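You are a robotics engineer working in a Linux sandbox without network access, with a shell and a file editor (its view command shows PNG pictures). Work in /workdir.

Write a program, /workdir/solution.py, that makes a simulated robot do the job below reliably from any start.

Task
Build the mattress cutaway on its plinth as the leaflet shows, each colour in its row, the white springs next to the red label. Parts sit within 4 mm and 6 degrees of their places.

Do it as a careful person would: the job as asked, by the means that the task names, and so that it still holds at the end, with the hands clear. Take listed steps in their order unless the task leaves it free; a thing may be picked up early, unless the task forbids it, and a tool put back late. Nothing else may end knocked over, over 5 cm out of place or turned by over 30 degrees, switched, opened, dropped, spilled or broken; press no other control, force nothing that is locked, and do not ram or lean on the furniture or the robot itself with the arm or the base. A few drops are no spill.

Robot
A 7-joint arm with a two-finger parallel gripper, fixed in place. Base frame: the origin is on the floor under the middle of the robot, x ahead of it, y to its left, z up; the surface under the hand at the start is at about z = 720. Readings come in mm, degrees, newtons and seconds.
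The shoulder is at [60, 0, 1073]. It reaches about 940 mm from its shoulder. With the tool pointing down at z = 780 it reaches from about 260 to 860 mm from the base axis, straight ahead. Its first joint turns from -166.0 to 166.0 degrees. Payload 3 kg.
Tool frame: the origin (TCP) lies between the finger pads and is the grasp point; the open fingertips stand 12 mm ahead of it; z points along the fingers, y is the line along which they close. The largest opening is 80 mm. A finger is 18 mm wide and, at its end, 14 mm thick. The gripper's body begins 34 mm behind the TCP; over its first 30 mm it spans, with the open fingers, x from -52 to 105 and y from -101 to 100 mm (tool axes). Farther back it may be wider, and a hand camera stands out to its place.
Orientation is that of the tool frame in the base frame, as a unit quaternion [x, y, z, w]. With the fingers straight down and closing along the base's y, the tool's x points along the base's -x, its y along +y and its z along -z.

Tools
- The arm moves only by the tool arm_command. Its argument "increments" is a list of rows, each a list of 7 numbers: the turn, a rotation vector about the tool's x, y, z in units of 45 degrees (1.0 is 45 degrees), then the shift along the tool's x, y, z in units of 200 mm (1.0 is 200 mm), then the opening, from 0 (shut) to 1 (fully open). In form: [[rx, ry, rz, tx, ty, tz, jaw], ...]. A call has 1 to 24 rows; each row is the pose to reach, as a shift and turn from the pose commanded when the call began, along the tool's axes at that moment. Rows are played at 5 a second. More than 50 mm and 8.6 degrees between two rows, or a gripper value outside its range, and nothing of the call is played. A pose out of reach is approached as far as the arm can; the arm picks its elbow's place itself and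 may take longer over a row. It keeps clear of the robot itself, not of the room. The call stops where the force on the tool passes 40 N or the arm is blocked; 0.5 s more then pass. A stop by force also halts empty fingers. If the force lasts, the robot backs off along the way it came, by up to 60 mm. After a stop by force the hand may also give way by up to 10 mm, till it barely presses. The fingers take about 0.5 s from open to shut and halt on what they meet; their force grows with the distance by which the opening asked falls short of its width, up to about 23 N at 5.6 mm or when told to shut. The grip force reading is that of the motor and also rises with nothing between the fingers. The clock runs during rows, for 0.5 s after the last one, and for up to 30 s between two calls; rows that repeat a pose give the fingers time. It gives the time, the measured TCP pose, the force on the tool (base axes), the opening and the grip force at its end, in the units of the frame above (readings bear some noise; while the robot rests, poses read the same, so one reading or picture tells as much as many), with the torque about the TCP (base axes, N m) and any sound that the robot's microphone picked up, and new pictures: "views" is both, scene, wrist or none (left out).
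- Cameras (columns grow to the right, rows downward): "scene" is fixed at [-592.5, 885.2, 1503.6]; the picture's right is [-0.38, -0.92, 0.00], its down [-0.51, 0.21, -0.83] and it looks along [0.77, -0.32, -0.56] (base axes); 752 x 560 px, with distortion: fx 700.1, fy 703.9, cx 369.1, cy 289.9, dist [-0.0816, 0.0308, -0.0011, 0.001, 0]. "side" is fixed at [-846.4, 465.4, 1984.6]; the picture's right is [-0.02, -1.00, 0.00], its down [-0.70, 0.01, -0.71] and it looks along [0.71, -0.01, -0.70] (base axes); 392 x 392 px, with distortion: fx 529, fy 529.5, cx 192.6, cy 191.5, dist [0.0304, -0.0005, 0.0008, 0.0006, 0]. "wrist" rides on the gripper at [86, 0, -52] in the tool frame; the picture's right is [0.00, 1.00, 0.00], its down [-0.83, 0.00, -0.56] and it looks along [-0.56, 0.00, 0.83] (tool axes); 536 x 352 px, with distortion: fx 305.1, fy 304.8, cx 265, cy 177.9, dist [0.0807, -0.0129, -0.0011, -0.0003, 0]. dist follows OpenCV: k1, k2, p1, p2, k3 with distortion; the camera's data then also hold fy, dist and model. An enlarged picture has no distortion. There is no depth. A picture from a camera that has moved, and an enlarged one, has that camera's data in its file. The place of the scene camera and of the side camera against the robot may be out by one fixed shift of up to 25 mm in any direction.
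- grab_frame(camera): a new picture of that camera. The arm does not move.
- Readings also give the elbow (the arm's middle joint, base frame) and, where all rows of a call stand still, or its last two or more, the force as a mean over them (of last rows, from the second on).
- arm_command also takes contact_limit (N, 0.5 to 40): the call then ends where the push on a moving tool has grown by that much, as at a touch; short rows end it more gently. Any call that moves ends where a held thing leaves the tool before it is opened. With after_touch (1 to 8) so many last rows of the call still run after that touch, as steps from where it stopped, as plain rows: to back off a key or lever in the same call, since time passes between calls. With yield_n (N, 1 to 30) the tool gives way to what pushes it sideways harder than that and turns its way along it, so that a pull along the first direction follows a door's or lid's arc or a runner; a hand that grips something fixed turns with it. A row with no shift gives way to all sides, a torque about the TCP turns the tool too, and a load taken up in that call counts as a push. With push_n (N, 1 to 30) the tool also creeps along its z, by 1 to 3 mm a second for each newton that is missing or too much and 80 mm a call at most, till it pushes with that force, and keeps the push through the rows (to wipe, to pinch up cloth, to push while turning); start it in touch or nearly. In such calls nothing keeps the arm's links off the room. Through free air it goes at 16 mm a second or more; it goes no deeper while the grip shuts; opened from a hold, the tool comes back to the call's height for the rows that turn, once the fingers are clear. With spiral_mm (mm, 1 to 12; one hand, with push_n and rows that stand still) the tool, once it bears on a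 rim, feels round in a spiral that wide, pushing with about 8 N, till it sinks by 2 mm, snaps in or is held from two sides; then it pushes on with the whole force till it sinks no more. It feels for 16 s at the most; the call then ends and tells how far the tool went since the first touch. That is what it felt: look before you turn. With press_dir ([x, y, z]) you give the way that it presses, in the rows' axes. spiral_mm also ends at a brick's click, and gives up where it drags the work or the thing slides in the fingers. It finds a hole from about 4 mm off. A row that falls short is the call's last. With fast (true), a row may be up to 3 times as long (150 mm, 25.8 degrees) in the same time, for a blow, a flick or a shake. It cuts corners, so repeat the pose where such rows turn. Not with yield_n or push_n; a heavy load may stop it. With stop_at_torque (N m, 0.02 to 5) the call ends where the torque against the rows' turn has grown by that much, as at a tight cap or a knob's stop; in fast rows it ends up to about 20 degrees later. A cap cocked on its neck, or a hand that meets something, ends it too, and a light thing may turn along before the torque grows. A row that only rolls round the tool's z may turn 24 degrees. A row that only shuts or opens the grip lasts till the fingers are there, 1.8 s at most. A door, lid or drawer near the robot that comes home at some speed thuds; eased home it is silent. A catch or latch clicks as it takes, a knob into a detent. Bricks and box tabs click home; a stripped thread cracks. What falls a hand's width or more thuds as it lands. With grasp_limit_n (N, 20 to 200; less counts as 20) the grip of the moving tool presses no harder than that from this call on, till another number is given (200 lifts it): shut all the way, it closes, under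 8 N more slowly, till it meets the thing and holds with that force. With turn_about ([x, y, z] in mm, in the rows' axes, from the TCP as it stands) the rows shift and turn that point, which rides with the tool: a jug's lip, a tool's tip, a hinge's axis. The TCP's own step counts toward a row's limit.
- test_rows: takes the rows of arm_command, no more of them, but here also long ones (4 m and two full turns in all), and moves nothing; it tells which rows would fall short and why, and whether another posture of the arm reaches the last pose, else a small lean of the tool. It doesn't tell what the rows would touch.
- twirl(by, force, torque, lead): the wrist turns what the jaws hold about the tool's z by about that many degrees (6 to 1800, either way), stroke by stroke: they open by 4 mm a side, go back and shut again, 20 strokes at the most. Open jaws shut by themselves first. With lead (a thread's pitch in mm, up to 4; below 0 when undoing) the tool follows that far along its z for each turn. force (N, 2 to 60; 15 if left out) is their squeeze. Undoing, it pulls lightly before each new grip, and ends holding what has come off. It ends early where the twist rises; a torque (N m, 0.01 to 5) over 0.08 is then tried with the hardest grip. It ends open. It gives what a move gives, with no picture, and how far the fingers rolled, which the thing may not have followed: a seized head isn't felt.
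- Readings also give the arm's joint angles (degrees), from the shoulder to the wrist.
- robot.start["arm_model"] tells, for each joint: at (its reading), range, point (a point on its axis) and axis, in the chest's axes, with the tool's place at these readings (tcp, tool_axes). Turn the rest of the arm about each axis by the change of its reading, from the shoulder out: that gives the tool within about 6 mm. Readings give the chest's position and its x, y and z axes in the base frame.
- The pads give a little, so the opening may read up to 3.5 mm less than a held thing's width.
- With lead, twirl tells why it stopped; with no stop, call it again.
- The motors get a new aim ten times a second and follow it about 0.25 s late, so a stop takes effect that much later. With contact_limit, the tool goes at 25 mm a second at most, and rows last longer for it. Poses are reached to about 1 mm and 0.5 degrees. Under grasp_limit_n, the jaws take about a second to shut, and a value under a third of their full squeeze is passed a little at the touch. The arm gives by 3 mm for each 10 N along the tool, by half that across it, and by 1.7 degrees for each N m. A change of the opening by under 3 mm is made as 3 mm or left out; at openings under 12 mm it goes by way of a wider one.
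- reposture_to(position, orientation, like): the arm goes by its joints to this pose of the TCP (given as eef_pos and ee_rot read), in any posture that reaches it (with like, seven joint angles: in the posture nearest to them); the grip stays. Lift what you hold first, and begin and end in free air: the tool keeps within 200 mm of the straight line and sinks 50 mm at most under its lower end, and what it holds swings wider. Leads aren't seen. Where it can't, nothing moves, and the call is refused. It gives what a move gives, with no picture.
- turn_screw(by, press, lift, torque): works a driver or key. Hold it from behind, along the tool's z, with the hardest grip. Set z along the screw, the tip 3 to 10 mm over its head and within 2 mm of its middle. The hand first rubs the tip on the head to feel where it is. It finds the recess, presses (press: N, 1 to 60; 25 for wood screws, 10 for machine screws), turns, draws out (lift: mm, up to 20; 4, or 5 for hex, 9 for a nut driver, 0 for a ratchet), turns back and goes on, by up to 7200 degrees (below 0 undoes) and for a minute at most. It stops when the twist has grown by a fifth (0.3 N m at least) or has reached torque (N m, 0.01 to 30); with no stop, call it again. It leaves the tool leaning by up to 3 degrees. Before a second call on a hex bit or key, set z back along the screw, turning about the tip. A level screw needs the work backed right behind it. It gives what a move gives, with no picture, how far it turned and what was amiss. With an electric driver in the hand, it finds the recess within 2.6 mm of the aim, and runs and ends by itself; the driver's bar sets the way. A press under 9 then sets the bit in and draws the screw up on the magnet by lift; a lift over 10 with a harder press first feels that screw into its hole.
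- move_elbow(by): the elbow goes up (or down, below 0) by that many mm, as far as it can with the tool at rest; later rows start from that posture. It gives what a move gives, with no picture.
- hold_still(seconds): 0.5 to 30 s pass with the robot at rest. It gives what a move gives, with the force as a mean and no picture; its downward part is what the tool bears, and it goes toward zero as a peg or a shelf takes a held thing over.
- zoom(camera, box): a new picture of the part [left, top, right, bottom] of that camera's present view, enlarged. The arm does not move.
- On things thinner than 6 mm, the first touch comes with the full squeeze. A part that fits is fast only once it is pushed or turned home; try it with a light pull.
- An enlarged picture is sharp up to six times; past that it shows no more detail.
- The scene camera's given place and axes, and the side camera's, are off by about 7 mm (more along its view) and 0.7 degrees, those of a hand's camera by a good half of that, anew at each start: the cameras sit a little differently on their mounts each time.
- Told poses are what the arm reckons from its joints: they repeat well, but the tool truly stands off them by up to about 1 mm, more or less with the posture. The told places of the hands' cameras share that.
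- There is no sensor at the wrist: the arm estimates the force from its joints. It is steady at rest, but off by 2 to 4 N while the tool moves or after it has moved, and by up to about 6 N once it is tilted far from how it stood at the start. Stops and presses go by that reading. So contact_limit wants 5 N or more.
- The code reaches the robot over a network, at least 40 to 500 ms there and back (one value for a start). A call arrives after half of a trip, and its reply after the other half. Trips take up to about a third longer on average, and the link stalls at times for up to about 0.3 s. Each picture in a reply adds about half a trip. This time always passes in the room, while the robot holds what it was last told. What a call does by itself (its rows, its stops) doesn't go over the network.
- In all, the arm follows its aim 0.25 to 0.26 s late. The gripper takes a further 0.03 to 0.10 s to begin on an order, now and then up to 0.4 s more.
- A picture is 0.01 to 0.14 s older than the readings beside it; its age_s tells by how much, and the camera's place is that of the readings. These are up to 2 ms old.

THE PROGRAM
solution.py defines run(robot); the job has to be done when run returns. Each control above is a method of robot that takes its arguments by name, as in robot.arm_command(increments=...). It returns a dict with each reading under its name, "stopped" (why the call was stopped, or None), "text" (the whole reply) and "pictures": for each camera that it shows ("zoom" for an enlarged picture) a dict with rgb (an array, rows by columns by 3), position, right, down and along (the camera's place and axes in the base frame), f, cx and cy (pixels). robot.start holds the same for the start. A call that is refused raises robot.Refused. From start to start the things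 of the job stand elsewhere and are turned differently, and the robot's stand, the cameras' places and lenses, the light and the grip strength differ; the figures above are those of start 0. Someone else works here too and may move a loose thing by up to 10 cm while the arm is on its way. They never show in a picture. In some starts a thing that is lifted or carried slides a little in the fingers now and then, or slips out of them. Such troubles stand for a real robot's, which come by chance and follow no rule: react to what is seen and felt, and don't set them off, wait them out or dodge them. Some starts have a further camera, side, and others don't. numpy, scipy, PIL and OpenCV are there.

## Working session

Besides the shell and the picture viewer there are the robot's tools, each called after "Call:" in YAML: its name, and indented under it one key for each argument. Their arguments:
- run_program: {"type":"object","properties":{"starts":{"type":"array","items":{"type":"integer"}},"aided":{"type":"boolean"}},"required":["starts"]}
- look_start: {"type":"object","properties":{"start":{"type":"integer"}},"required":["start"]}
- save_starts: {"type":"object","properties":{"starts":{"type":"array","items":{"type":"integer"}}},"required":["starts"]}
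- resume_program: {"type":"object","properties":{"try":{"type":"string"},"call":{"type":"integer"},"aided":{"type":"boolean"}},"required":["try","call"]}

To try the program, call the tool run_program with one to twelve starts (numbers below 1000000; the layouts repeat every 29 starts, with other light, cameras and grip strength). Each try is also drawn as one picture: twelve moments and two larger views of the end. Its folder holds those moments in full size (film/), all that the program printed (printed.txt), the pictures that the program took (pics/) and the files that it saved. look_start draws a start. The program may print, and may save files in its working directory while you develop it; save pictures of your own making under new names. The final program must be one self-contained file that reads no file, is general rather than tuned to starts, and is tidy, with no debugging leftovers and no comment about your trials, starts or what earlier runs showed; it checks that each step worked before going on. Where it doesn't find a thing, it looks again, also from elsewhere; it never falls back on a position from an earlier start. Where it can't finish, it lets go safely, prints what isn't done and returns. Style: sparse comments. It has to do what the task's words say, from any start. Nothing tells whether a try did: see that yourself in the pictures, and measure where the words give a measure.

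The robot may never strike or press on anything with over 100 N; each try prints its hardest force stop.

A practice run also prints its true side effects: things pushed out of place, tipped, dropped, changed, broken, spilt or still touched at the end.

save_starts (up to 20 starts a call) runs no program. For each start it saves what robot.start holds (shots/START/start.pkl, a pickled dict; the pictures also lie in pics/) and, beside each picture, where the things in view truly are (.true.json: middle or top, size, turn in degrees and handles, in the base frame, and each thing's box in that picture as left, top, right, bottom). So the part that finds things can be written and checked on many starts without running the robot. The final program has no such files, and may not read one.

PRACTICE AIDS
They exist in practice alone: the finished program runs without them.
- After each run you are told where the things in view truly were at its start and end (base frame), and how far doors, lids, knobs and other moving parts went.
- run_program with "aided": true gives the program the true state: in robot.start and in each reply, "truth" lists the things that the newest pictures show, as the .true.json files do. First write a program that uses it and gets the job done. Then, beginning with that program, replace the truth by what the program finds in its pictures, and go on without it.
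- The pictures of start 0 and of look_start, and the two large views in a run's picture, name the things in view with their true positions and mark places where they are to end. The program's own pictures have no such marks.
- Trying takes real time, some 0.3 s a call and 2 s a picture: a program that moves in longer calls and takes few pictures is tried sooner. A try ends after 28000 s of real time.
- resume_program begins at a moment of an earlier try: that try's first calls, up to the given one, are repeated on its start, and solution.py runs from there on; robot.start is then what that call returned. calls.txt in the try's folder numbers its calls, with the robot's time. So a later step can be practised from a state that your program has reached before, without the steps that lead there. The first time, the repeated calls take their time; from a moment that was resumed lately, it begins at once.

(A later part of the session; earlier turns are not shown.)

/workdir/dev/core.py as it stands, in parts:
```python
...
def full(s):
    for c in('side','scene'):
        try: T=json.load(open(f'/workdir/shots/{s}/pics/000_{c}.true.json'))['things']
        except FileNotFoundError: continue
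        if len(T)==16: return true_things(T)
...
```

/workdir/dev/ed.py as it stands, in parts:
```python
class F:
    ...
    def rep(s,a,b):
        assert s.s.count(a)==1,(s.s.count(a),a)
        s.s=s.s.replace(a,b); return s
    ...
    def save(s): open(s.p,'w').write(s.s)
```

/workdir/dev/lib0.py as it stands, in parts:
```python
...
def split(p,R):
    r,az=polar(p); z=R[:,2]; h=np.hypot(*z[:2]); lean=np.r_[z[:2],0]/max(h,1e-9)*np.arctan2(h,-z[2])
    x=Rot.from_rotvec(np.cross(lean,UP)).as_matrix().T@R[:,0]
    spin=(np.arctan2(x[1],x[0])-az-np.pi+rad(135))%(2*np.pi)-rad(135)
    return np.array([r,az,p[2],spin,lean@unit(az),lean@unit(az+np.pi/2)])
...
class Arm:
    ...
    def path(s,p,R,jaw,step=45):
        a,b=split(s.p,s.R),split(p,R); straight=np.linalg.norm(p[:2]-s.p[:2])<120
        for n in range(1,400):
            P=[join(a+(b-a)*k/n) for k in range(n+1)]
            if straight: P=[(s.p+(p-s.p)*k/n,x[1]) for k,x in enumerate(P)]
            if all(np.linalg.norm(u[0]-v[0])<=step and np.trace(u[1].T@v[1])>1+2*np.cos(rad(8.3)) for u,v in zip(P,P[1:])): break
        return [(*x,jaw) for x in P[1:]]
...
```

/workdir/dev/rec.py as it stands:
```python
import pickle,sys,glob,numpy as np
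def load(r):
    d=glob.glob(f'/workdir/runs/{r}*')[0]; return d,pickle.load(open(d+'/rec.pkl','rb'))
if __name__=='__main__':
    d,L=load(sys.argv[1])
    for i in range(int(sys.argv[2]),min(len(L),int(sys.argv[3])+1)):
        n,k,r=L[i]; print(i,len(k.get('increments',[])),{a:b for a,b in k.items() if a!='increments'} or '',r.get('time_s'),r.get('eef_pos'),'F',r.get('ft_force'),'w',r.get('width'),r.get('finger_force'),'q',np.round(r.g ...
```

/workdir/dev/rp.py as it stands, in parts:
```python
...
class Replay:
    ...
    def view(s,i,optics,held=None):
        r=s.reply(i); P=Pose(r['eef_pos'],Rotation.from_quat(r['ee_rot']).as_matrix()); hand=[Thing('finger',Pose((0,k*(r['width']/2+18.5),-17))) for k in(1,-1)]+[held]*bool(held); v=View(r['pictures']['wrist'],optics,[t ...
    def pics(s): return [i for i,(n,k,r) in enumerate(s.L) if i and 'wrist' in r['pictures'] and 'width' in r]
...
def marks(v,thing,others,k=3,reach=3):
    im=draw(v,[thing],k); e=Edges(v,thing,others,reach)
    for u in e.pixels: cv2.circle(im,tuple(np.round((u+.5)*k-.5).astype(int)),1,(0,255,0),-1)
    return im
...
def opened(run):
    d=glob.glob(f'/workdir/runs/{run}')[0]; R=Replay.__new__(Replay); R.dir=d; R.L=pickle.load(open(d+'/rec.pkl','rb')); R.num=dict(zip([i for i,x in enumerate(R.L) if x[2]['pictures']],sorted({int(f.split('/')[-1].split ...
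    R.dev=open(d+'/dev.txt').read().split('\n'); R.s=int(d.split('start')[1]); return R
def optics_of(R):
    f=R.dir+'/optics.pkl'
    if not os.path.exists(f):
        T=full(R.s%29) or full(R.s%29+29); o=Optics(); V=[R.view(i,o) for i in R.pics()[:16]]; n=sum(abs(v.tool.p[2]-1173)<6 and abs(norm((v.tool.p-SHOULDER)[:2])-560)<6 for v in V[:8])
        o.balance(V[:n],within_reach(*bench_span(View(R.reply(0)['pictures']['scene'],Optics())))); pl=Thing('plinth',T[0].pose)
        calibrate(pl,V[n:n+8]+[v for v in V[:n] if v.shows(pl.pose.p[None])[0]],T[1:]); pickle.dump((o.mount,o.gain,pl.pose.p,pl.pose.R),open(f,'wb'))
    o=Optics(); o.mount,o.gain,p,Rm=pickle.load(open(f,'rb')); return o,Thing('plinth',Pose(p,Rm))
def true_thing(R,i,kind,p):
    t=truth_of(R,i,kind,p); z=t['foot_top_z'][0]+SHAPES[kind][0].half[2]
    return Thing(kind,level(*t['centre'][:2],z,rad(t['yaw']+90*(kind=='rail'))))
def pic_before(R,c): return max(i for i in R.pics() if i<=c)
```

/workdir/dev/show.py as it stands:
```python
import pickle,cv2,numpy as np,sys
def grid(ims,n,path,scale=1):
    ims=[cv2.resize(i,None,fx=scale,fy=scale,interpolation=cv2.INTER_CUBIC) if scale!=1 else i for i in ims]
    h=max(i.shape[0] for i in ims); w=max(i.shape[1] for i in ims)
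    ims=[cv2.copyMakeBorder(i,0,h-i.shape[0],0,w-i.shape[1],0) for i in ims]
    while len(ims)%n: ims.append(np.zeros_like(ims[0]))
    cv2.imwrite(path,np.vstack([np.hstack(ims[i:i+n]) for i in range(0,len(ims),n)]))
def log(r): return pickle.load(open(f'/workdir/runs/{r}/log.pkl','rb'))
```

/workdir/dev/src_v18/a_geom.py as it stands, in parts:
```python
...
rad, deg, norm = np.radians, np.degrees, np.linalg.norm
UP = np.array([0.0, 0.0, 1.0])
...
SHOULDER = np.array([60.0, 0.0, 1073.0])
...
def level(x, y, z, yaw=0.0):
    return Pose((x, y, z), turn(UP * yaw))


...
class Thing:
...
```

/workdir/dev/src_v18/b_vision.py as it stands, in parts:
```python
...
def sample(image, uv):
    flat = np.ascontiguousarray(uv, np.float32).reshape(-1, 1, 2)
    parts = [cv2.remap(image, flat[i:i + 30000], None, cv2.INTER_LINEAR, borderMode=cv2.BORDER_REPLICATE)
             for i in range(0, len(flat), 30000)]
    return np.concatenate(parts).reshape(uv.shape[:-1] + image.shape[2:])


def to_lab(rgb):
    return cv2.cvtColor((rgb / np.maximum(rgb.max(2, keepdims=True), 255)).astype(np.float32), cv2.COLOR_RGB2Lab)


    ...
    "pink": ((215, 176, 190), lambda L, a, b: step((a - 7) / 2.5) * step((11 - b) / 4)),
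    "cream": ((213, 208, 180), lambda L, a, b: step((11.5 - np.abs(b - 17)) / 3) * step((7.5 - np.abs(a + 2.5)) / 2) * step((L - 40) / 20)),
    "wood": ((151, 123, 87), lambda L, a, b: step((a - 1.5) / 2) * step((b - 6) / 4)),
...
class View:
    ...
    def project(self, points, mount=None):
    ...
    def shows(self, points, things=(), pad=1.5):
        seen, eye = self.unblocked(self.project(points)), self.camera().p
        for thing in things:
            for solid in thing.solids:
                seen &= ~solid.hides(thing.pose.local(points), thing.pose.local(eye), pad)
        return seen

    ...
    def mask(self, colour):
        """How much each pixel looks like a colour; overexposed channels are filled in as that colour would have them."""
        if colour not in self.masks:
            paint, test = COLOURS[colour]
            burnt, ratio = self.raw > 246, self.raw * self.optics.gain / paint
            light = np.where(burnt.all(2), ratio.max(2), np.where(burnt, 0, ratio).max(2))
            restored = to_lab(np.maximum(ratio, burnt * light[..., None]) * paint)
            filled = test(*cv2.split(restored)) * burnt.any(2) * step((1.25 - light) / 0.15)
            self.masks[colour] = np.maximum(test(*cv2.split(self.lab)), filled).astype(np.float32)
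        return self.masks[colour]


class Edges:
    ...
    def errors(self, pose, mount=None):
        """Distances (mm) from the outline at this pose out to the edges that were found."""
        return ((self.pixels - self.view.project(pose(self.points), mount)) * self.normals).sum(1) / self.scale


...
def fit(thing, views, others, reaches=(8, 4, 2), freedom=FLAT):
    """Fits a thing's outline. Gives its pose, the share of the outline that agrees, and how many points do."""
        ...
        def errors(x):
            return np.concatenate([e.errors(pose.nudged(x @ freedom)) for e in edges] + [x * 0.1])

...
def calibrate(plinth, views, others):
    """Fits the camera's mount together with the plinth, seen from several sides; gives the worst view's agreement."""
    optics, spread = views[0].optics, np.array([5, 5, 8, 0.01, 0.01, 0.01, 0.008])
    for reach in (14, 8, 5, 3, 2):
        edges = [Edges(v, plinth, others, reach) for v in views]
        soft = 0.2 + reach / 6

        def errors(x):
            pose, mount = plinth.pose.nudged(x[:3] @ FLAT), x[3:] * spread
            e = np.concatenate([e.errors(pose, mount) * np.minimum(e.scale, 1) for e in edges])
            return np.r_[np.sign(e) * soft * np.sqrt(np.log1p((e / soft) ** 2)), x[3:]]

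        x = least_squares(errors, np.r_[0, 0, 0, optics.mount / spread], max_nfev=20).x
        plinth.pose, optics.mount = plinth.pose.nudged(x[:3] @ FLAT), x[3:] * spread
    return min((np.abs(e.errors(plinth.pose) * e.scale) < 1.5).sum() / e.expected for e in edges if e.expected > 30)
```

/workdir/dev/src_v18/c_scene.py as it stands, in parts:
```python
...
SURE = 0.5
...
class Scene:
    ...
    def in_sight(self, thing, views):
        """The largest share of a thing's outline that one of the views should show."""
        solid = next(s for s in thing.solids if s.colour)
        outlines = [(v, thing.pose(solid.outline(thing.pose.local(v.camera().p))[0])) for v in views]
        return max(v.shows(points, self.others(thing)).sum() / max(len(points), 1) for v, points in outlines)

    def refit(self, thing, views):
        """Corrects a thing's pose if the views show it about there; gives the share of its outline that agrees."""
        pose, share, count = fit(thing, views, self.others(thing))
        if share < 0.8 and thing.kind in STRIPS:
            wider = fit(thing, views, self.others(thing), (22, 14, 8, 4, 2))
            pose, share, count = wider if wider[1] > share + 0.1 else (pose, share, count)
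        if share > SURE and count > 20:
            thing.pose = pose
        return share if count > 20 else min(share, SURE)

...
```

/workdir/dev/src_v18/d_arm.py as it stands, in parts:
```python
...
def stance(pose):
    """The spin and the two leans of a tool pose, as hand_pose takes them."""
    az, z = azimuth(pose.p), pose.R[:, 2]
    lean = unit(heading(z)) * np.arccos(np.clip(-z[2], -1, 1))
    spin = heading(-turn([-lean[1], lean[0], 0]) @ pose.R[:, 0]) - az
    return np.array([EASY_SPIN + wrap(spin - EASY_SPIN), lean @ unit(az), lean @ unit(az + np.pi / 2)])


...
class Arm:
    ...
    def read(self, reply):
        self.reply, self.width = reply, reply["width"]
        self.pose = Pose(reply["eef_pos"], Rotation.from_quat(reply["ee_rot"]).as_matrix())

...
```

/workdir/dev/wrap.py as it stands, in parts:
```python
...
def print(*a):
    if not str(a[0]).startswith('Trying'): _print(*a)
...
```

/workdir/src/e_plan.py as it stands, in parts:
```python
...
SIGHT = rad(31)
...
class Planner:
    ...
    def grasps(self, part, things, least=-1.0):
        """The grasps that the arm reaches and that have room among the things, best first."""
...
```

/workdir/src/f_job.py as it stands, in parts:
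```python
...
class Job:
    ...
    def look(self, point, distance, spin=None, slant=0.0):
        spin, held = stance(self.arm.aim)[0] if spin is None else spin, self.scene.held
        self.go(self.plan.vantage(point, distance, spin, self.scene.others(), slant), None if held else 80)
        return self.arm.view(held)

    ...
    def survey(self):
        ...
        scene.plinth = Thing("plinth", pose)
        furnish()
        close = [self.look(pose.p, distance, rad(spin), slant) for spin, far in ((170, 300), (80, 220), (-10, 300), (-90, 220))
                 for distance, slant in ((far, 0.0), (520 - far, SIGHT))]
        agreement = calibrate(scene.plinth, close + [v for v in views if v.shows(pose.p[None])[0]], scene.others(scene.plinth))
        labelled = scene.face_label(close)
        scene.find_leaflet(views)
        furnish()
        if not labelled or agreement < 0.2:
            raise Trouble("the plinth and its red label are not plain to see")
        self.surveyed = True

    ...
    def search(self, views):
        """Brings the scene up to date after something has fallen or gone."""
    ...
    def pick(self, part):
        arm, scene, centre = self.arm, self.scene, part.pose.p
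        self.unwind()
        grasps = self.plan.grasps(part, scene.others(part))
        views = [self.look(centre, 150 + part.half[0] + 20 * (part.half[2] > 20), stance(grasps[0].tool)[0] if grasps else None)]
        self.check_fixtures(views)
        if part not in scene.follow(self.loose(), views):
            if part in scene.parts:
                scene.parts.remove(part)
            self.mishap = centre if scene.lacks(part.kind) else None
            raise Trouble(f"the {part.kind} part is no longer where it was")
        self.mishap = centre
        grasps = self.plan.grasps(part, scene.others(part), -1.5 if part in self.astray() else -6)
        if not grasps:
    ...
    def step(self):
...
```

View /tmp/a.jpg

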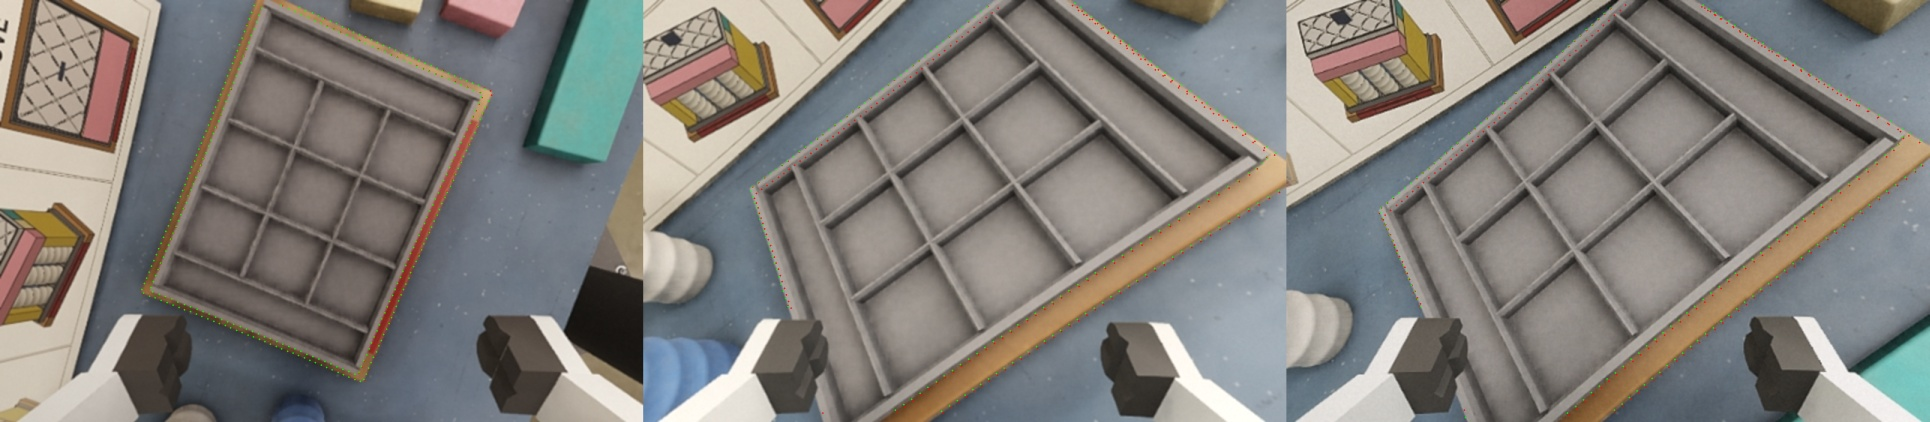

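```bash
cd /workdir/dev; cat > t30.py <<'EOF'
from rp import *
R=opened('023_start227'); o,pl=optics_of(R); T=full(227%29); ims=[]
print(R.pics()[:30])
for c in (46,57,68):
    i=pic_before(R,c); v=R.view(i,o); t=true_thing(R,i,'rail',np.array([820,86,762.])); oth=[x for x in T if norm(x.pose.p-t.pose.p)>5]
    sc=Scene(); sc.parts=oth+[t]
    print(i,fit(t,[v],oth)[1:],sc.in_sight(t,[v]))
    ims.append(np.vstack([marks(v,t,oth,1,3),cv2.cvtColor((v.mask('yellow')*255).astype(np.uint8),cv2.COLOR_GRAY2BGR)]))
R=opened('023_start233'); o,pl=optics_of(R); T=full(233%29); t=T[13]
V=[R.view(i,o) for i in R.pics() if i<43]; V=[v for v in V if abs(v.tool.p[2]-1173)<6 and v.shows(t.pose.p[None])[0]]
for v in V: print(fit(t,[v],[x for x in T if x is not t])[1:], sample(v.lab,v.project(t.pose([[-50,0,11],[0,0,11],[50,0,11]]))).round(0).tolist(),sample(v.raw,v.project(t.pose([[0,0,11]]))).round(0).tolist())
v=V[0]; ims.append(np.vstack([marks(v,t,[],1,3),cv2.cvtColor((v.mask('cream')*255).astype(np.uint8),cv2.COLOR_GRAY2BGR)]))
cv2.imwrite('/tmp/a.jpg',np.hstack(ims))
EOF
python3 t30.py
```

```text
[3, 5, 7, 9, 11, 13, 15, 17, 19, 21, 23, 25, 27, 29, 32, 34, 36, 38, 40, 42, 46, 49, 51, 54, 57, 60, 63, 65, 68, 77]
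46 (np.float64(0.9027777777777778), np.int64(65)) 0.6759259259259259
57 (np.float64(0.5), np.int64(37)) 1.0
68 (np.float64(0.5540540540540541), np.int64(41)) 1.0
(np.float64(1.0), np.int64(76)) [[76.0, -4.0, 7.0], [71.0, -4.0, 9.0], [70.0, -4.0, 10.0]] [[217.0, 202.0, 164.0]]
(np.float64(0.9568965517241379), np.int64(111)) [[75.0, -4.0, 7.0], [69.0, -4.0, 10.0], [71.0, -4.0, 9.0]] [[211.0, 196.0, 157.0]]
(np.float64(0.5344827586206896), np.int64(62)) [[71.0, -3.0, 6.0], [68.0, -3.0, 8.0], [71.0, -3.0, 6.0]] [[205.0, 191.0, 155.0]]
(np.float64(0.4262295081967213), np.int64(26)) [[65.0, -4.0, 7.0], [63.0, -4.0, 7.0], [71.0, -3.0, 2.0]] [[187.0, 175.0, 144.0]]
(np.float64(0.8252427184466019), np.int64(85)) [[73.0, -4.0, 8.0], [72.0, -3.0, 8.0], [77.0, -4.0, 7.0]] [[218.0, 203.0, 167.0]]
(np.float64(0.6206896551724138), np.int64(72)) [[76.0, -4.0, 7.0], [74.0, -4.0, 9.0], [78.0, -4.0, 7.0]] [[225.0, 210.0, 171.0]]
(np.float64(0.5862068965517241), np.int64(68)) [[72.0, -3.0, 5.0], [68.0, -4.0, 7.0], [70.0, -3.0, 6.0]] [[203.0, 190.0, 157.0]]
```

View /tmp/a.jpg

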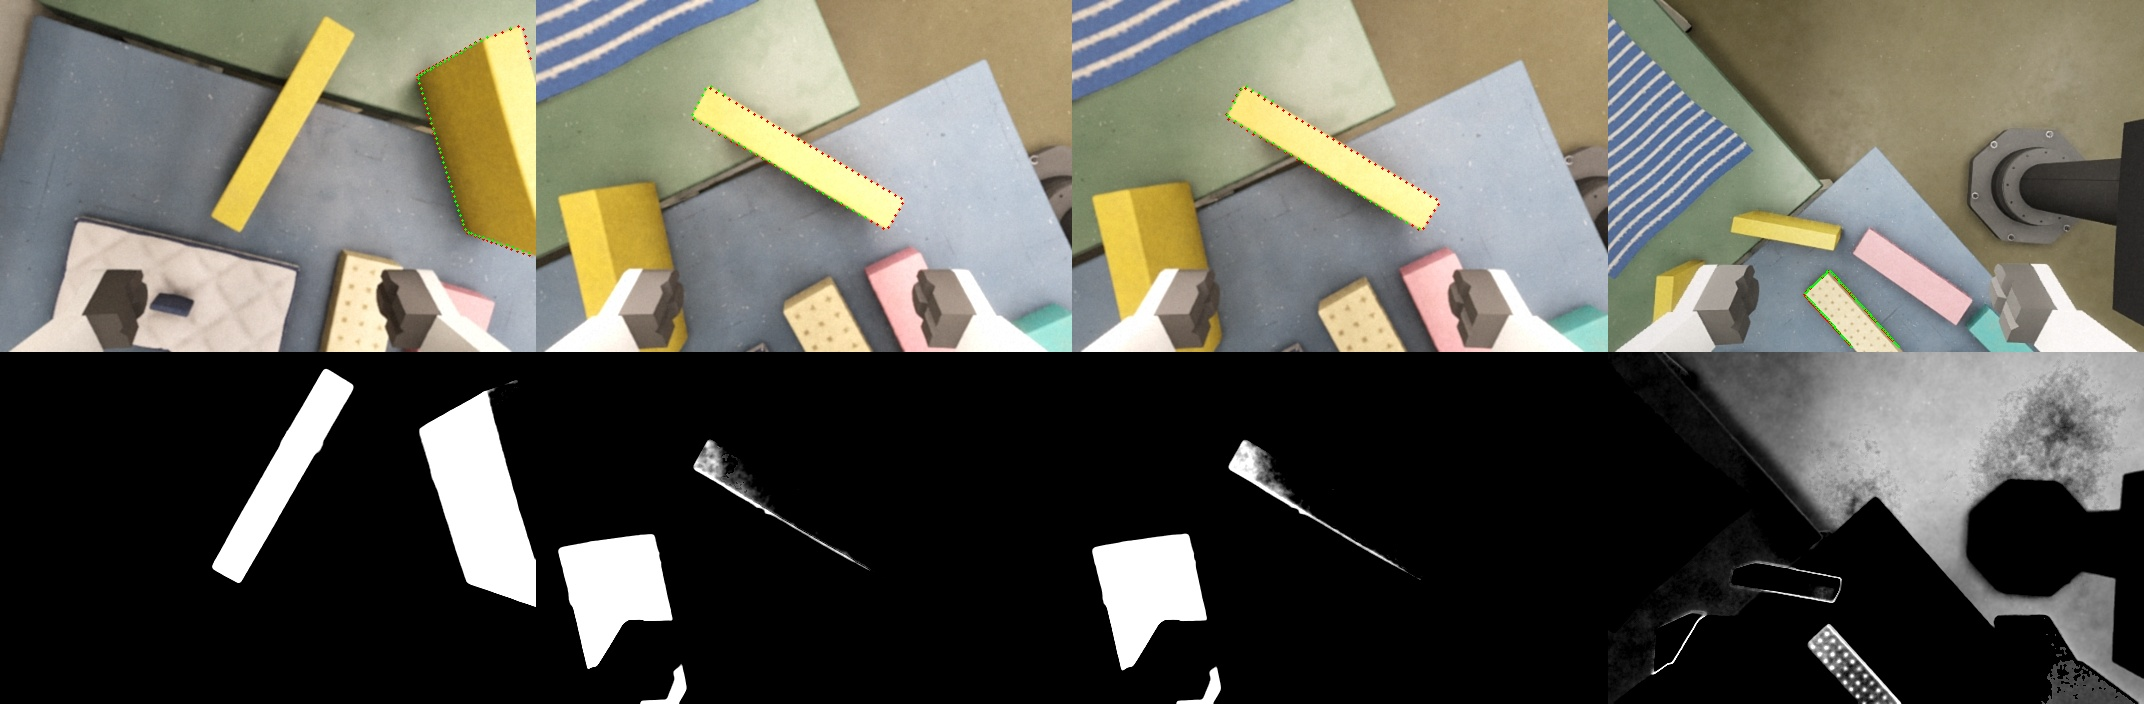

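```bash
cd /workdir/dev; cat > t31.py <<'EOF'
from rp import *
from multiprocessing import Pool
def one(d):
    try:
        R=opened(d.split('/')[-1]); o,pl=optics_of(R); T=full(R.s%29) or full(R.s%29+29)
    except Exception as e: return None
    V=[R.view(i,o) for i in R.pics()[:16]]; n=sum(abs(v.tool.p[2]-1173)<6 and abs(norm((v.tool.p-SHOULDER)[:2])-560)<6 for v in V[:8]); V=V[:n+8]
    out={'gain':o.gain,'name':d.split('/')[-1]}
    def get(k,pts,oth,VV):
        for v in VV:
            s=v.shows(pts+UP,oth,0)
            if s.sum()>=3: out.setdefault(k,[]).append(np.median(sample(v.raw,v.project(pts[s])),0))
    pts=pl.pose([[x,y,14] for x in (-60,-48,-6,6,48,60) for y in (-60,-48,-6,6,48,60)])
    get('tray',pts,T[1:],V[n:]); get('traysweep',pts,T[1:],V[:n])
    for t in T[1:]:
        pts=t.pose([[x*t.half[0],y*t.half[1],t.half[2]] for x in (-.6,-.3,.3,.6) for y in (-.5,0,.5)])
        get(t.kind,pts,[x for x in T if x is not t],V)
    return out
if __name__=='__main__':
    D=[d for d in sorted(glob.glob('/workdir/runs/0*')) if d.split('/')[-1][:3]>='014' and os.path.exists(d+'/rec.pkl')]
    print(len(D)); res=[r for r in Pool(2).map(one,D) if r]; pickle.dump(res,open('/tmp/col2.pkl','wb')); print(len(res))
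EOF
time python3 t31.py
```

```text
80
80
real	0m48.186s
user	1m32.278s
sys	0m0.840s
```

```bash
cd /workdir/dev; cat > t32.py <<'EOF'
from core import *
res=pickle.load(open('/tmp/col2.pkl','rb'))
def lab(x): return to_lab(np.array(x,np.float32)[None])[0]
tr=np.array([np.median(r['tray'],0)*r['gain'] for r in res]); ref=np.median(tr,0); print('tray',ref,'sd',tr.std(0), 'chroma sd',np.log(tr/tr.mean(1,keepdims=True)).std(0))
for mode in ('bench','chroma','half','full'):
    print(mode)
    for k in ('white','cream','pink','teal','green','blue','rail','panel'):
        A=[]
        for r,t in zip(res,tr):
            g=r['gain']; c=ref/t
            if mode=='chroma': g=g*c/np.exp(np.log(c).mean())
            if mode=='half': g=g*c/np.exp(np.log(c).mean()/2)
            if mode=='full': g=g*c
            X=np.array(r.get(k,[]));
            if not len(X): continue
            X=X[(X<246).all(1)]
            if len(X): A.append(np.median(lab(X*g),0))
        A=np.array(A); print('  %-6s'%k,len(A),'mean',A.mean(0).round(1),'sd',A.std(0).round(1),'min',A.min(0).round(0),'max',A.max(0).round(0))
EOF
python3 t32.py
```

```text
tray [125.78 127.86 135.61] sd [5.96 5.59 5.66] chroma sd [0.01 0.   0.01]
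bench
  white  77 mean [82.5 -1.  -2.4] sd [4.9 1.1 2.4] min [74. -3. -7.] max [91.  2.  3.]
  cream  77 mean [77.8 -3.3 13.5] sd [3.6 1.4 3.4] min [71. -6.  7.] max [89. -0. 21.]
  pink   74 mean [72.2 15.2 -3.1] sd [3.8 2.9 2. ] min [64.  8. -8.] max [81. 23.  1.]
  teal   80 mean [ 69.7 -22.  -10.1] sd [3.4 1.9 1.3] min [ 64. -28. -13.] max [ 84. -18.  -7.]
  green  80 mean [ 64.  -25.5  13.7] sd [2.8 1.7 1.8] min [ 58. -29.   9.] max [ 71. -22.  17.]
  blue   79 mean [ 60.3   0.2 -29.4] sd [2.4 0.8 2.1] min [ 56.  -2. -35.] max [ 66.   2. -25.]
  rail   68 mean [ 78.9 -10.   48.7] sd [4.6 1.8 6.7] min [ 69. -14.  29.] max [93. -7. 62.]
  panel  77 mean [80.1 -0.1 -4. ] sd [4.  1.  2.3] min [70. -2. -8.] max [92.  2.  1.]
chroma
  white  77 mean [82.4 -0.7 -2.7] sd [4.8 0.7 2. ] min [74. -2. -6.] max [91.  1.  2.]
  cream  77 mean [77.7 -3.1 13.2] sd [3.6 0.9 2.7] min [71. -5.  8.] max [89. -1. 20.]
  pink   74 mean [72.2 15.4 -3.3] sd [3.7 2.6 1.4] min [64.  9. -6.] max [81. 22. -0.]
  teal   80 mean [ 69.6 -21.7 -10.4] sd [3.5 1.8 1.1] min [ 64. -27. -14.] max [ 84. -17.  -8.]
  green  80 mean [ 63.9 -25.3  13.5] sd [2.8 1.7 1.3] min [ 58. -29.  10.] max [ 70. -22.  17.]
  blue   79 mean [ 60.2   0.4 -29.6] sd [2.4 1.  2.5] min [ 56.  -2. -35.] max [ 66.   2. -25.]
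  rail   68 mean [78.8 -9.9 48.5] sd [4.5 1.3 6.3] min [ 69. -14.  29.] max [93. -7. 60.]
  panel  77 mean [80.   0.1 -4.4] sd [4.  0.6 2. ] min [70. -1. -8.] max [91.  1. -0.]
half
  white  77 mean [82.3 -0.7 -2.7] sd [4.5 0.7 2. ] min [74. -2. -7.] max [92.  1.  2.]
  cream  77 mean [77.6 -3.1 13.2] sd [3.4 0.9 2.7] min [72. -5.  8.] max [88. -1. 20.]
  pink   74 mean [72.1 15.3 -3.4] sd [3.6 2.5 1.4] min [64. 10. -6.] max [79. 22. -0.]
  teal   80 mean [ 69.6 -21.7 -10.4] sd [3.  1.7 1.1] min [ 63. -27. -14.] max [ 81. -18.  -8.]
  green  80 mean [ 63.9 -25.3  13.5] sd [2.7 1.7 1.2] min [ 57. -29.  11.] max [ 70. -22.  16.]
  blue   79 mean [ 60.2   0.5 -29.6] sd [2.3 1.  2.5] min [ 56.  -2. -35.] max [ 67.   2. -24.]
  rail   68 mean [78.7 -9.9 48.4] sd [4.4 1.4 6.2] min [ 69. -14.  30.] max [91. -7. 60.]
  panel  77 mean [79.9  0.1 -4.4] sd [3.9 0.6 2. ] min [72. -1. -9.] max [90.  1. -0.]
full
  white  77 mean [82.3 -0.7 -2.7] sd [4.8 0.7 2. ] min [74. -3. -7.] max [95.  1.  2.]
  cream  77 mean [77.6 -3.1 13.2] sd [3.9 0.9 2.6] min [70. -6.  8.] max [86. -1. 20.]
  pink   74 mean [72.1 15.3 -3.3] sd [4.  2.5 1.4] min [63. 10. -7.] max [79. 22. -0.]
  teal   80 mean [ 69.6 -21.7 -10.4] sd [3.2 1.7 1.1] min [ 61. -26. -14.] max [ 78. -18.  -8.]
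  green  80 mean [ 63.9 -25.3  13.5] sd [3.1 1.7 1.3] min [ 56. -29.  11.] max [ 73. -22.  16.]
  blue   79 mean [ 60.2   0.5 -29.6] sd [2.8 1.  2.5] min [ 54.  -2. -36.] max [ 68.   2. -24.]
  rail   68 mean [78.6 -9.9 48.4] sd [4.8 1.4 6.2] min [ 68. -15.  30.] max [91. -7. 61.]
  panel  77 mean [79.9  0.1 -4.3] sd [4.4 0.6 2. ] min [71. -1. -9.] max [90.  2. -0.]
```

```bash
cd /workdir; cat > /tmp/e.py <<'EOF'
import sys; sys.path.insert(0,'/workdir/dev')
from ed import F
p=F('src/b_vision.py')
p.rep('''            filled = test(*cv2.split(restored)) * burnt.any(2) * step((1.25 - light) / 0.15)
''','''            brightest = 1.7 if colour == "yellow" else 1.25
            filled = test(*cv2.split(restored)) * burnt.any(2) * step((brightest - light) / 0.15)
''')
p.rep("step((11.5 - np.abs(b - 17)) / 3)","step((11.8 - np.abs(b - 16.6)) / 3)")
p.rep("gives the worst view's agreement","gives the share of its outline that agrees")
p.rep("return min((np.abs(e.errors(plinth.pose) * e.scale) < 1.5).sum() / e.expected for e in edges if e.expected > 30)",
      "return sum((np.abs(e.errors(plinth.pose) * e.scale) < 1.5).sum() for e in edges) / sum(e.expected for e in edges)")
p.save()
j=F('src/f_job.py')
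j.rep("agreement < 0.2","agreement < SURE")
j.rep('''        views = [self.look(centre, 150 + part.half[0] + 20 * (part.half[2] > 20), stance(grasps[0].tool)[0] if grasps else None)]
''','''        distance, spin = 150 + part.half[0] + 20 * (part.half[2] > 20), stance(grasps[0].tool if grasps else arm.aim)[0]
        views = [self.look(centre, distance, spin)]
        if scene.refit(part, views) < 0.7:
            views.append(self.look(centre, distance + 50, spin, SIGHT))
''')
j.save()
EOF
python3 /tmp/e.py; cd dev; cat > t33.py <<'EOF'
from rp import *
from multiprocessing import Pool
def one(d):
    out=[]
    try: R=opened(d.split('/')[-1]); o,pl=optics_of(R)
    except Exception as e: return out
    for l in R.dev:
        m=re.match(r'pick c(\d+) t\d+ (\w+) err \[(.*?)\] y\S+ t0',l)
        if not m: continue
        c=int(m[1]); i=pic_before(R,c); v=R.view(i,o); p=np.array(R.L[c][2]['eef_pos'])
        try: t=true_thing(R,i,m[2],p)
        except Exception: continue
        pose,share,n=fit(t,[v],[])
        out.append((round(share,2),m[2],d.split('/')[-1],i,t.pose.p,t.pose.yaw,norm(np.array(m[3].split(),float)[:2])))
    return out
if __name__=='__main__':
    D=[d for d in sorted(glob.glob('/workdir/runs/0*')) if d.split('/')[-1][:3]>='016' and os.path.exists(d+'/rec.pkl')]
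    res=[x for r in Pool(2).map(one,D) for x in r]; res.sort(key=lambda x:x[0]); print(len(res),np.percentile([x[0] for x in res],[1,2,5,10,50]))
    ims=[]
    for x in res[:12]:
        print(x[:4],'err %.1f'%x[6]); R=opened(x[2]); o,pl=optics_of(R); v=R.view(x[3],o); t=Thing(x[1],level(*x[4],x[5])); t.pose=fit(t,[v],[])[0]; ims.append(marks(v,t,[],1,3))
    cv2.imwrite('/tmp/a.jpg',np.vstack([np.hstack(ims[k:k+4]) for k in (0,4,8)]))
    print('worst err',[(x[:4],round(x[6],1)) for x in sorted(res,key=lambda x:-x[6])[:8]])
EOF
time python3 t33.py
```

```text
1049 [0.87 0.98 1.   1.   1.  ]
(np.float64(0.69), 'cream', '023_start233', 328) err 0.5
(np.float64(0.74), 'rail', '018_start128', 34) err 1.2
(np.float64(0.75), 'cream', '021_start196', 274) err 0.6
(np.float64(0.76), 'rail', '023_start233', 61) err 0.7
(np.float64(0.77), 'cream', '018_start128', 234) err 1.2
(np.float64(0.81), 'rail', '023_start217', 32) err 0.9
(np.float64(0.82), 'rail', '018_start130', 31) err 0.6
(np.float64(0.82), 'rail', '023_start227', 68) err 0.7
(np.float64(0.84), 'cream', '019_start172', 276) err 0.6
(np.float64(0.86), 'cream', '021_start195', 241) err 1.6
(np.float64(0.86), 'blue', '021_start196', 154) err 0.2
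(np.float64(0.89), 'blue', '023_start227', 172) err 0.4
worst err [((np.float64(1.0), 'white', '023_start240', 170), np.float64(3.7)), ((np.float64(1.0), 'blue', '023_start240', 120), np.float64(3.7)), ((np.float64(1.0), 'panel', '016_start110', 255), np.float64(3.4)), ((np.float64(1.0), 'white', '023_start240', 190), np.float64(3.4)), ((np.float64(1.0), 'cream', '023_start240', 280), np.float64(3.2)), ((np.float64(1.0), 'green', '023_start240', 77), np.float64(3.2)), ((np.float64(1.0), 'white', '023_start240', 213), np.float64(3.0)), ((np.float64(1.0), 'panel', '016_start100', 280), np.float64(3.0))]
real	0m38.303s
user	1m5.498s
sys	0m6.618s
```

View /tmp/a.jpg

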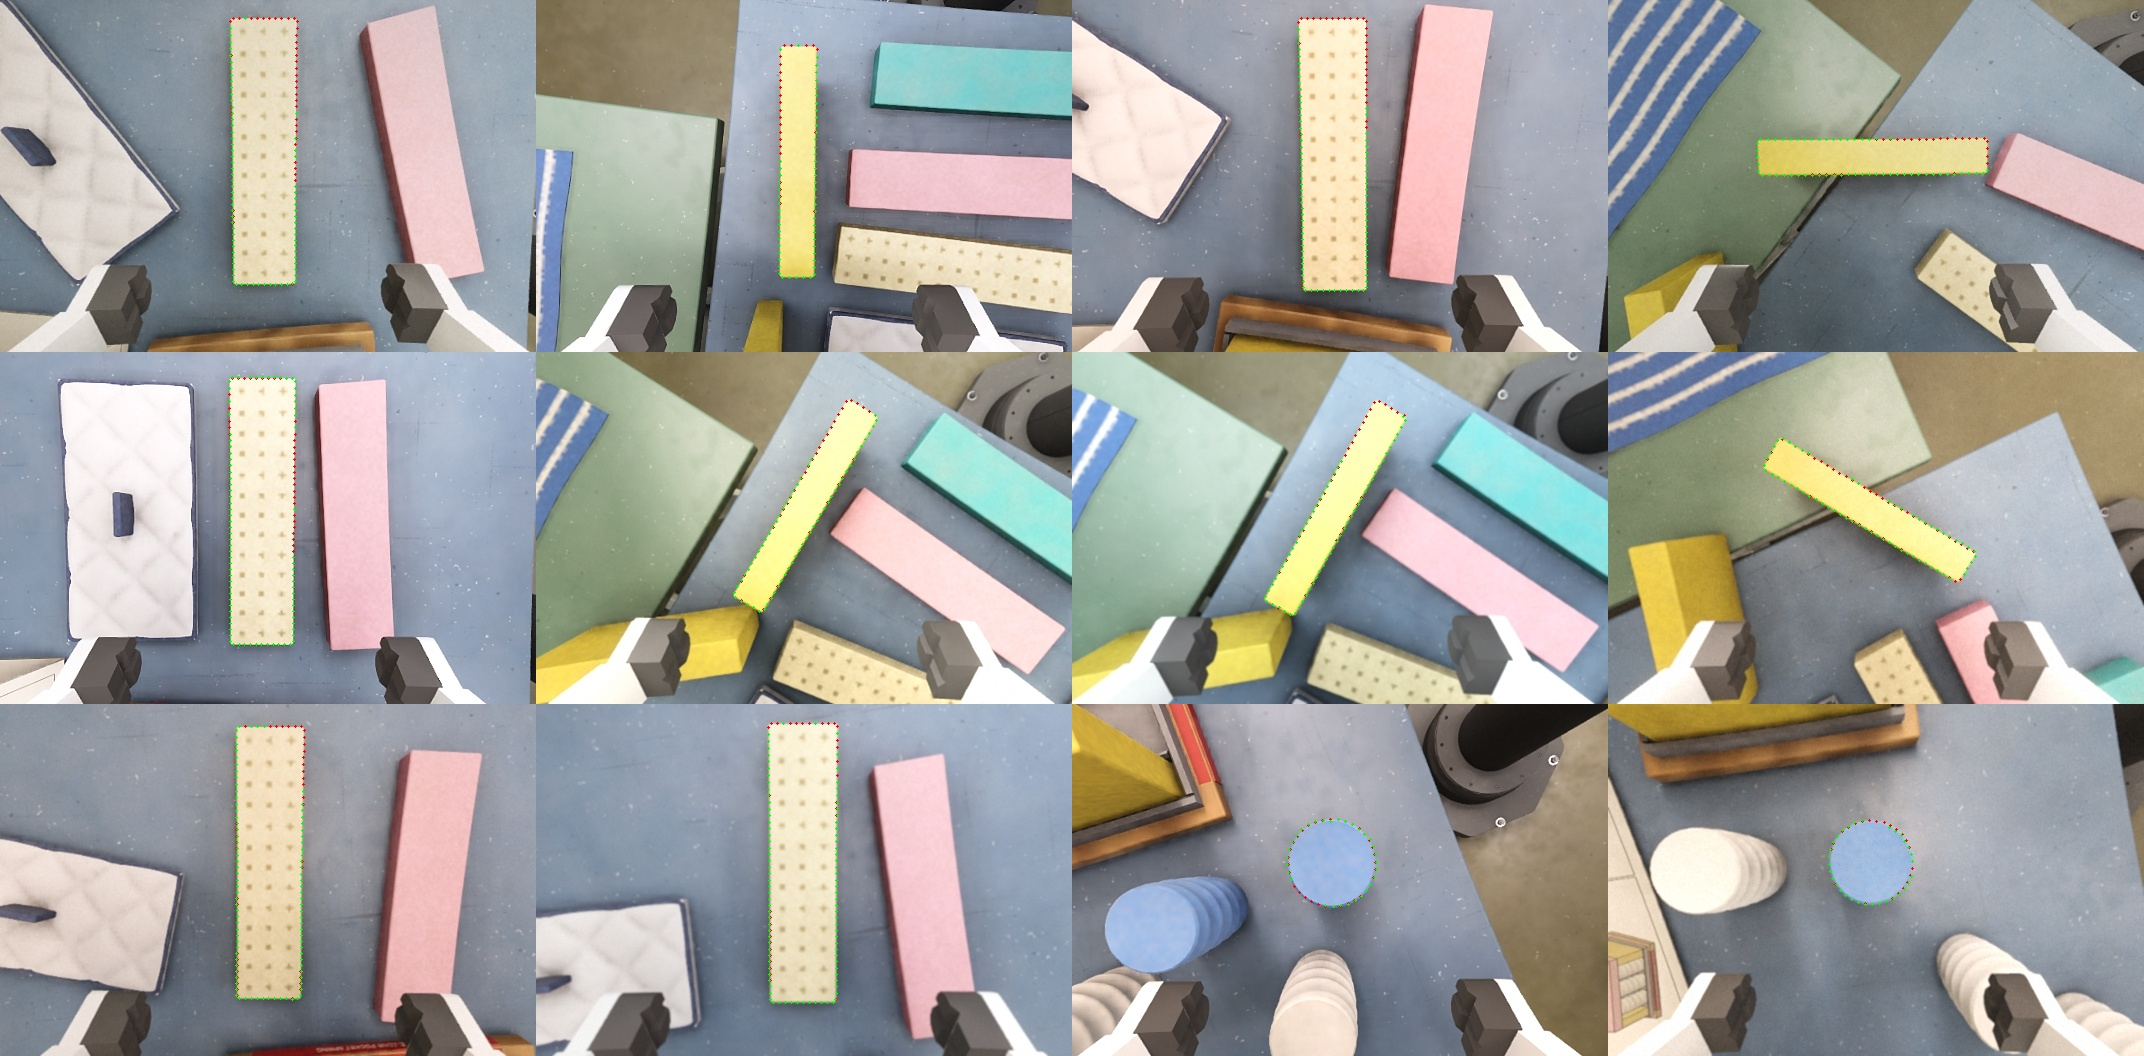

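```bash
cd /workdir; grep "^pick\|put c\|insp" runs/023_start240/dev.txt | cut -c1-110 | head -48; cd dev; cat > t34.py <<'EOF'
import glob,re,numpy as np
np.set_printoptions(precision=1,suppress=True,linewidth=200)
out=[]
for d in sorted(glob.glob('/workdir/runs/0*')):
    if d.split('/')[-1][:3]<'016': continue
    try: T=open(d+'/dev.txt').read()
    except: continue
    E=np.array([np.array(m.split(),float)[:2] for m in re.findall(r'pick c\d+ t\d+ (?:green|blue|white) err \[(.*?)\]',T)])
    P=np.array([np.array(m.split(),float)[:2] for m in re.findall(r'insp c\d+ \d+ seen \[.*?\] TRUE \[(.*?)\]',T)])
    m=re.search(r'mount (\[.*?\]) plinth (\[.*?\])',T)
    if len(E)>3: out.append((np.hypot(*E.mean(0)),d.split('/')[-1],E.mean(0),E.std(0),P.mean(0),np.linalg.norm(P,axis=1).max(),m[1],m[2]))
out.sort(key=lambda o:-o[0]); print(len(out),np.percentile([o[0] for o in out],[50,75,90]))
for o in out[:10]: print('%.1f'%o[0],*o[1:5],'%.1f'%o[5],*o[6:])
EOF
python3 t34.py
```

```text
pick c35 t84 rail err [2.1 1.6 0. ] y-0.4 t0 w 11.6 22.6 st [61.  0.  0.] str 527 el 1284
  put c40 rail  inhand [-2. -0.  1.] t0 gap [1.0] tip [0. 0.]
    insp c44 0 seen [0.4 0.8] TRUE [-0.9 -0.7  0. ] y-0.0 t0 
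pick c49 t117 rail err [2.2 0.7 0. ] y0.3 t0 w 11.6 22.7 st [93. -0.  0.] str 679 el 1154
  put c55 rail  inhand [-3. -0.  2.] t0 gap [1.4] tip [0. 0.]
    insp c59 1 seen [-1.9 -0.2] TRUE [-0.5  0.7  0. ] y-0.0 t0 
pick c66 t158 green err [-2.6 -0.7  0. ] y0.0 t0 w 45.2 22.8 st [47. -0. -0.] str 648 el 1193
  put c71 green  inhand [-1.  1.  0.] t0 gap [0.6] tip [0. 0.]
    insp c75 2 seen [-0.1  0.7] TRUE [-1.2 -0.3  0. ] y0.0 t0 
pick c80 t191 green err [-2.9  1.4  0. ] y0.0 t0 w 45.2 22.4 st [47. -0. -0.] str 465 el 1312
  put c85 green  inhand [-3.  1.  0.] t1 gap [0.4] tip [0. 0.]
    insp c89 3 seen [-2.9 -0.2] TRUE [-2.4  0.5  0. ] y0.0 t0 
pick c94 t225 green err [-2.3 -0.7  0. ] y0.0 t0 w 45.2 23.4 st [48. -0.  0.] str 595 el 1222
  put c99 green  inhand [-3.  1.  0.] t1 gap [1.1] tip [0. 0.]
    insp c103 4 seen [-1.3 -1.2] TRUE [-2.1 -1.   0. ] y0.0 t0 
pick c108 t258 blue err [-2.  2.  0.] y0.0 t0 w 45.4 23.3 st [42.  0. -0.] str 376 el 1337
  put c112 blue  inhand [-2. -1.  0.] t0 gap [-0.2] tip [ 5. -0.]
    insp c116 5 seen [1.  1.8] TRUE [0.3 1.4 0. ] y0.0 t0 
pick c124 t296 blue err [-2.9  2.3  0. ] y0.0 t0 w 45.2 22.7 st [42. -0. -0.] str 577 el 1253
  put c128 blue  inhand [-2.  1. -1.] t1 gap [-0.1] tip [-8.  0.]
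    insp c132 6 seen [-1.9 -0.9] TRUE [-1.7 -1.4  0. ] y0.0 t0 
pick c157 t375 blue err [-2.6  0.4  0. ] y0.0 t0 w 45.2 23.3 st [-4. 10. -1.] str 682 el 1143
  put c162 blue  inhand [ 1. -2. -0.] t0 gap [-0.0] tip [-0.  0.]
    insp c166 7 seen [-2.4  2.5] TRUE [-2.1  2.1  0. ] y0.0 t0 
pick c173 t414 white err [-3.4  1.5  0. ] y0.0 t0 w 45.2 23.1 st [47.  0. -0.] str 521 el 1283
  put c177 white  inhand [-2. -1.  0.] t0 gap [-0.1] tip [ 1. -1.]
    insp c187 8 seen [0.9 0.4] TRUE [ 1.  -0.5  0. ] y0.0 t0 
pick c193 t464 white err [-3.2  1.1  0. ] y0.0 t0 w 44.7 23.3 st [41.  0. -0.] str 496 el 1277
  put c198 white  inhand [-2.  1.  1.] t0 gap [0.7] tip [-2. -2.]
    insp c208 9 seen [-0.7  0.2] TRUE [-0.3  0.3  0. ] y0.0 t0 
pick c216 t521 white err [-2.4  1.8  0. ] y0.0 t0 w 44.7 22.7 st [32.  0.  0.] str 566 el 1255
  put c222 white  inhand [-1. -1.  1.] t0 gap [0.5] tip [0. 0.]
    insp c232 10 seen [0.2 0.6] TRUE [0.  0.3 0. ] y0.0 t0 
pick c238 t573 teal err [ 0.9 -0.3  0. ] y0.2 t0 w 41.1 3.1 st [122.   0.  -0.] str 401 el 1283
pick c258 t616 teal err [ 0.3 -0.3  0. ] y-0.3 t0 w 41.1 3.8 st [122.  -0.   0.] str 402 el 1300
  put c265 teal  inhand [-1.  1.  4.] t0 gap [2.7] tip [0. 0.]
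    insp c275 11 seen [0.2 1.6] TRUE [-0.7  0.5  0. ] y0.0 t0 
pick c283 t670 cream err [3.2 0.4 0. ] y0.0 t0 w 41.1 3.5 st [93.  0. -0.] str 590 el 1213
  put c288 cream  inhand [-2.  0.  2.] t0 gap [-0.6] tip [  0. -16.]
    insp c298 12 seen [-1.5  1.2] TRUE [-1.4  0.   0. ] y0.0 t0 
pick c304 t718 pink err [ 1.8 -0.9  0. ] y0.0 t0 w 41.3 3.5 st [110.  -0.  -0.] str 479 el 1270
  put c309 pink  inhand [-2.  1.  1.] t-1 gap [-0.2] tip [  0. -18.]
    insp c325 13 seen [-0.  2.] TRUE [-1.4  0.3  0. ] y0.0 t0 
    insp c334 13 seen [0.3 1.8] TRUE [0.7 1.  0. ] y1.0 t0 
pick c343 t809 panel err [2.1 1.9 0. ] y0.3 t0 w 34.0 22.9 st [ 1. 20.  0.] str 706 el 1066
  put c348 panel  inhand [ 0. -1. -1.] t0 gap [-0.1] tip [0. 0.]
    insp c358 14 seen - TRUE [-0.7  2.   0. ] y0.0 t0 UNPLACED [14]
pick c367 t858 panel err [ 0.7 -2.1  0. ] y0.0 t0 w 6.0 23.1 st [ 2.  0. -0.] str 435 el 1361
68 [0.7 1.  1.2]
2.9 023_start240 [-2.7  1. ] [0.4 1. ] [-0.8  0.2] 3.0 [ 0.6 -1.2 -0.9 -0.7  0.2  0.4  0.5] [ 0.  -2.1  8. ]
1.7 016_start102 [-1.4  0.9] [0.4 0.4] [-0.1  0.3] 3.3 [ 1.6  2.  -5.8 -0.1  0.3 -0.4  0.2] [-1.3 -0.   8. ]
1.5 018_start124 [-1.5  0.3] [0.3 0.6] [-0.8  0.2] 2.6 [-2.8 -3.2  4.8 -0.3  0.4  0.2  0.4] [ 0.9 -1.   8. ]
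1.4 019_start148 [ 0.7 -1.3] [0.6 0.5] [-0.5  0.6] 2.5 [-1.2 -4.3 -4.4 -0.5  0.1  0.4  0.5] [ 0.2 -2.   8. ]
1.4 019_start172 [-1.4  0.1] [0.4 0.5] [ 1.  -1.2] 2.5 [-3.1 -4.8  2.4 -0.7  0.1 -0.4  0.6] [-0.8  1.3  8. ]
1.3 023_start225 [0.3 1.3] [0.6 0.4] [-0.2 -0.4] 2.0 [-3.8  2.9 -0.  -0.5 -0.1 -0.   0.6] [-0.9  1.2  8. ]
1.2 018_start125 [-0.5  1.1] [0.4 0.2] [-0.7  0.3] 2.8 [ 1.4 -1.2  1.2 -0.3 -0.  -0.1  0.5] [ 0.9 -0.8  8. ]
1.2 021_start206 [-1.1  0.6] [0.4 0.4] [ 0.5 -0.1] 3.3 [-1.9 -1.4 -5.9 -0.   0.  -0.4  0.8] [-0.3  1.   8. ]
1.1 022_start205 [ 0.8 -0.8] [0.6 0.4] [ 0.4 -0.5] 1.4 [ 2.8  3.6 -3.1 -0.1  0.2 -0.3  0.7] [-0.9  1.3  8. ]
1.1 019_start169 [-0.9  0.6] [0.4 0.3] [-0.4  0.7] 2.6 [ 4.4 -4.3  0.5 -0.5  0.2  0.   0.7] [-0.9 -0.1  8. ]
```

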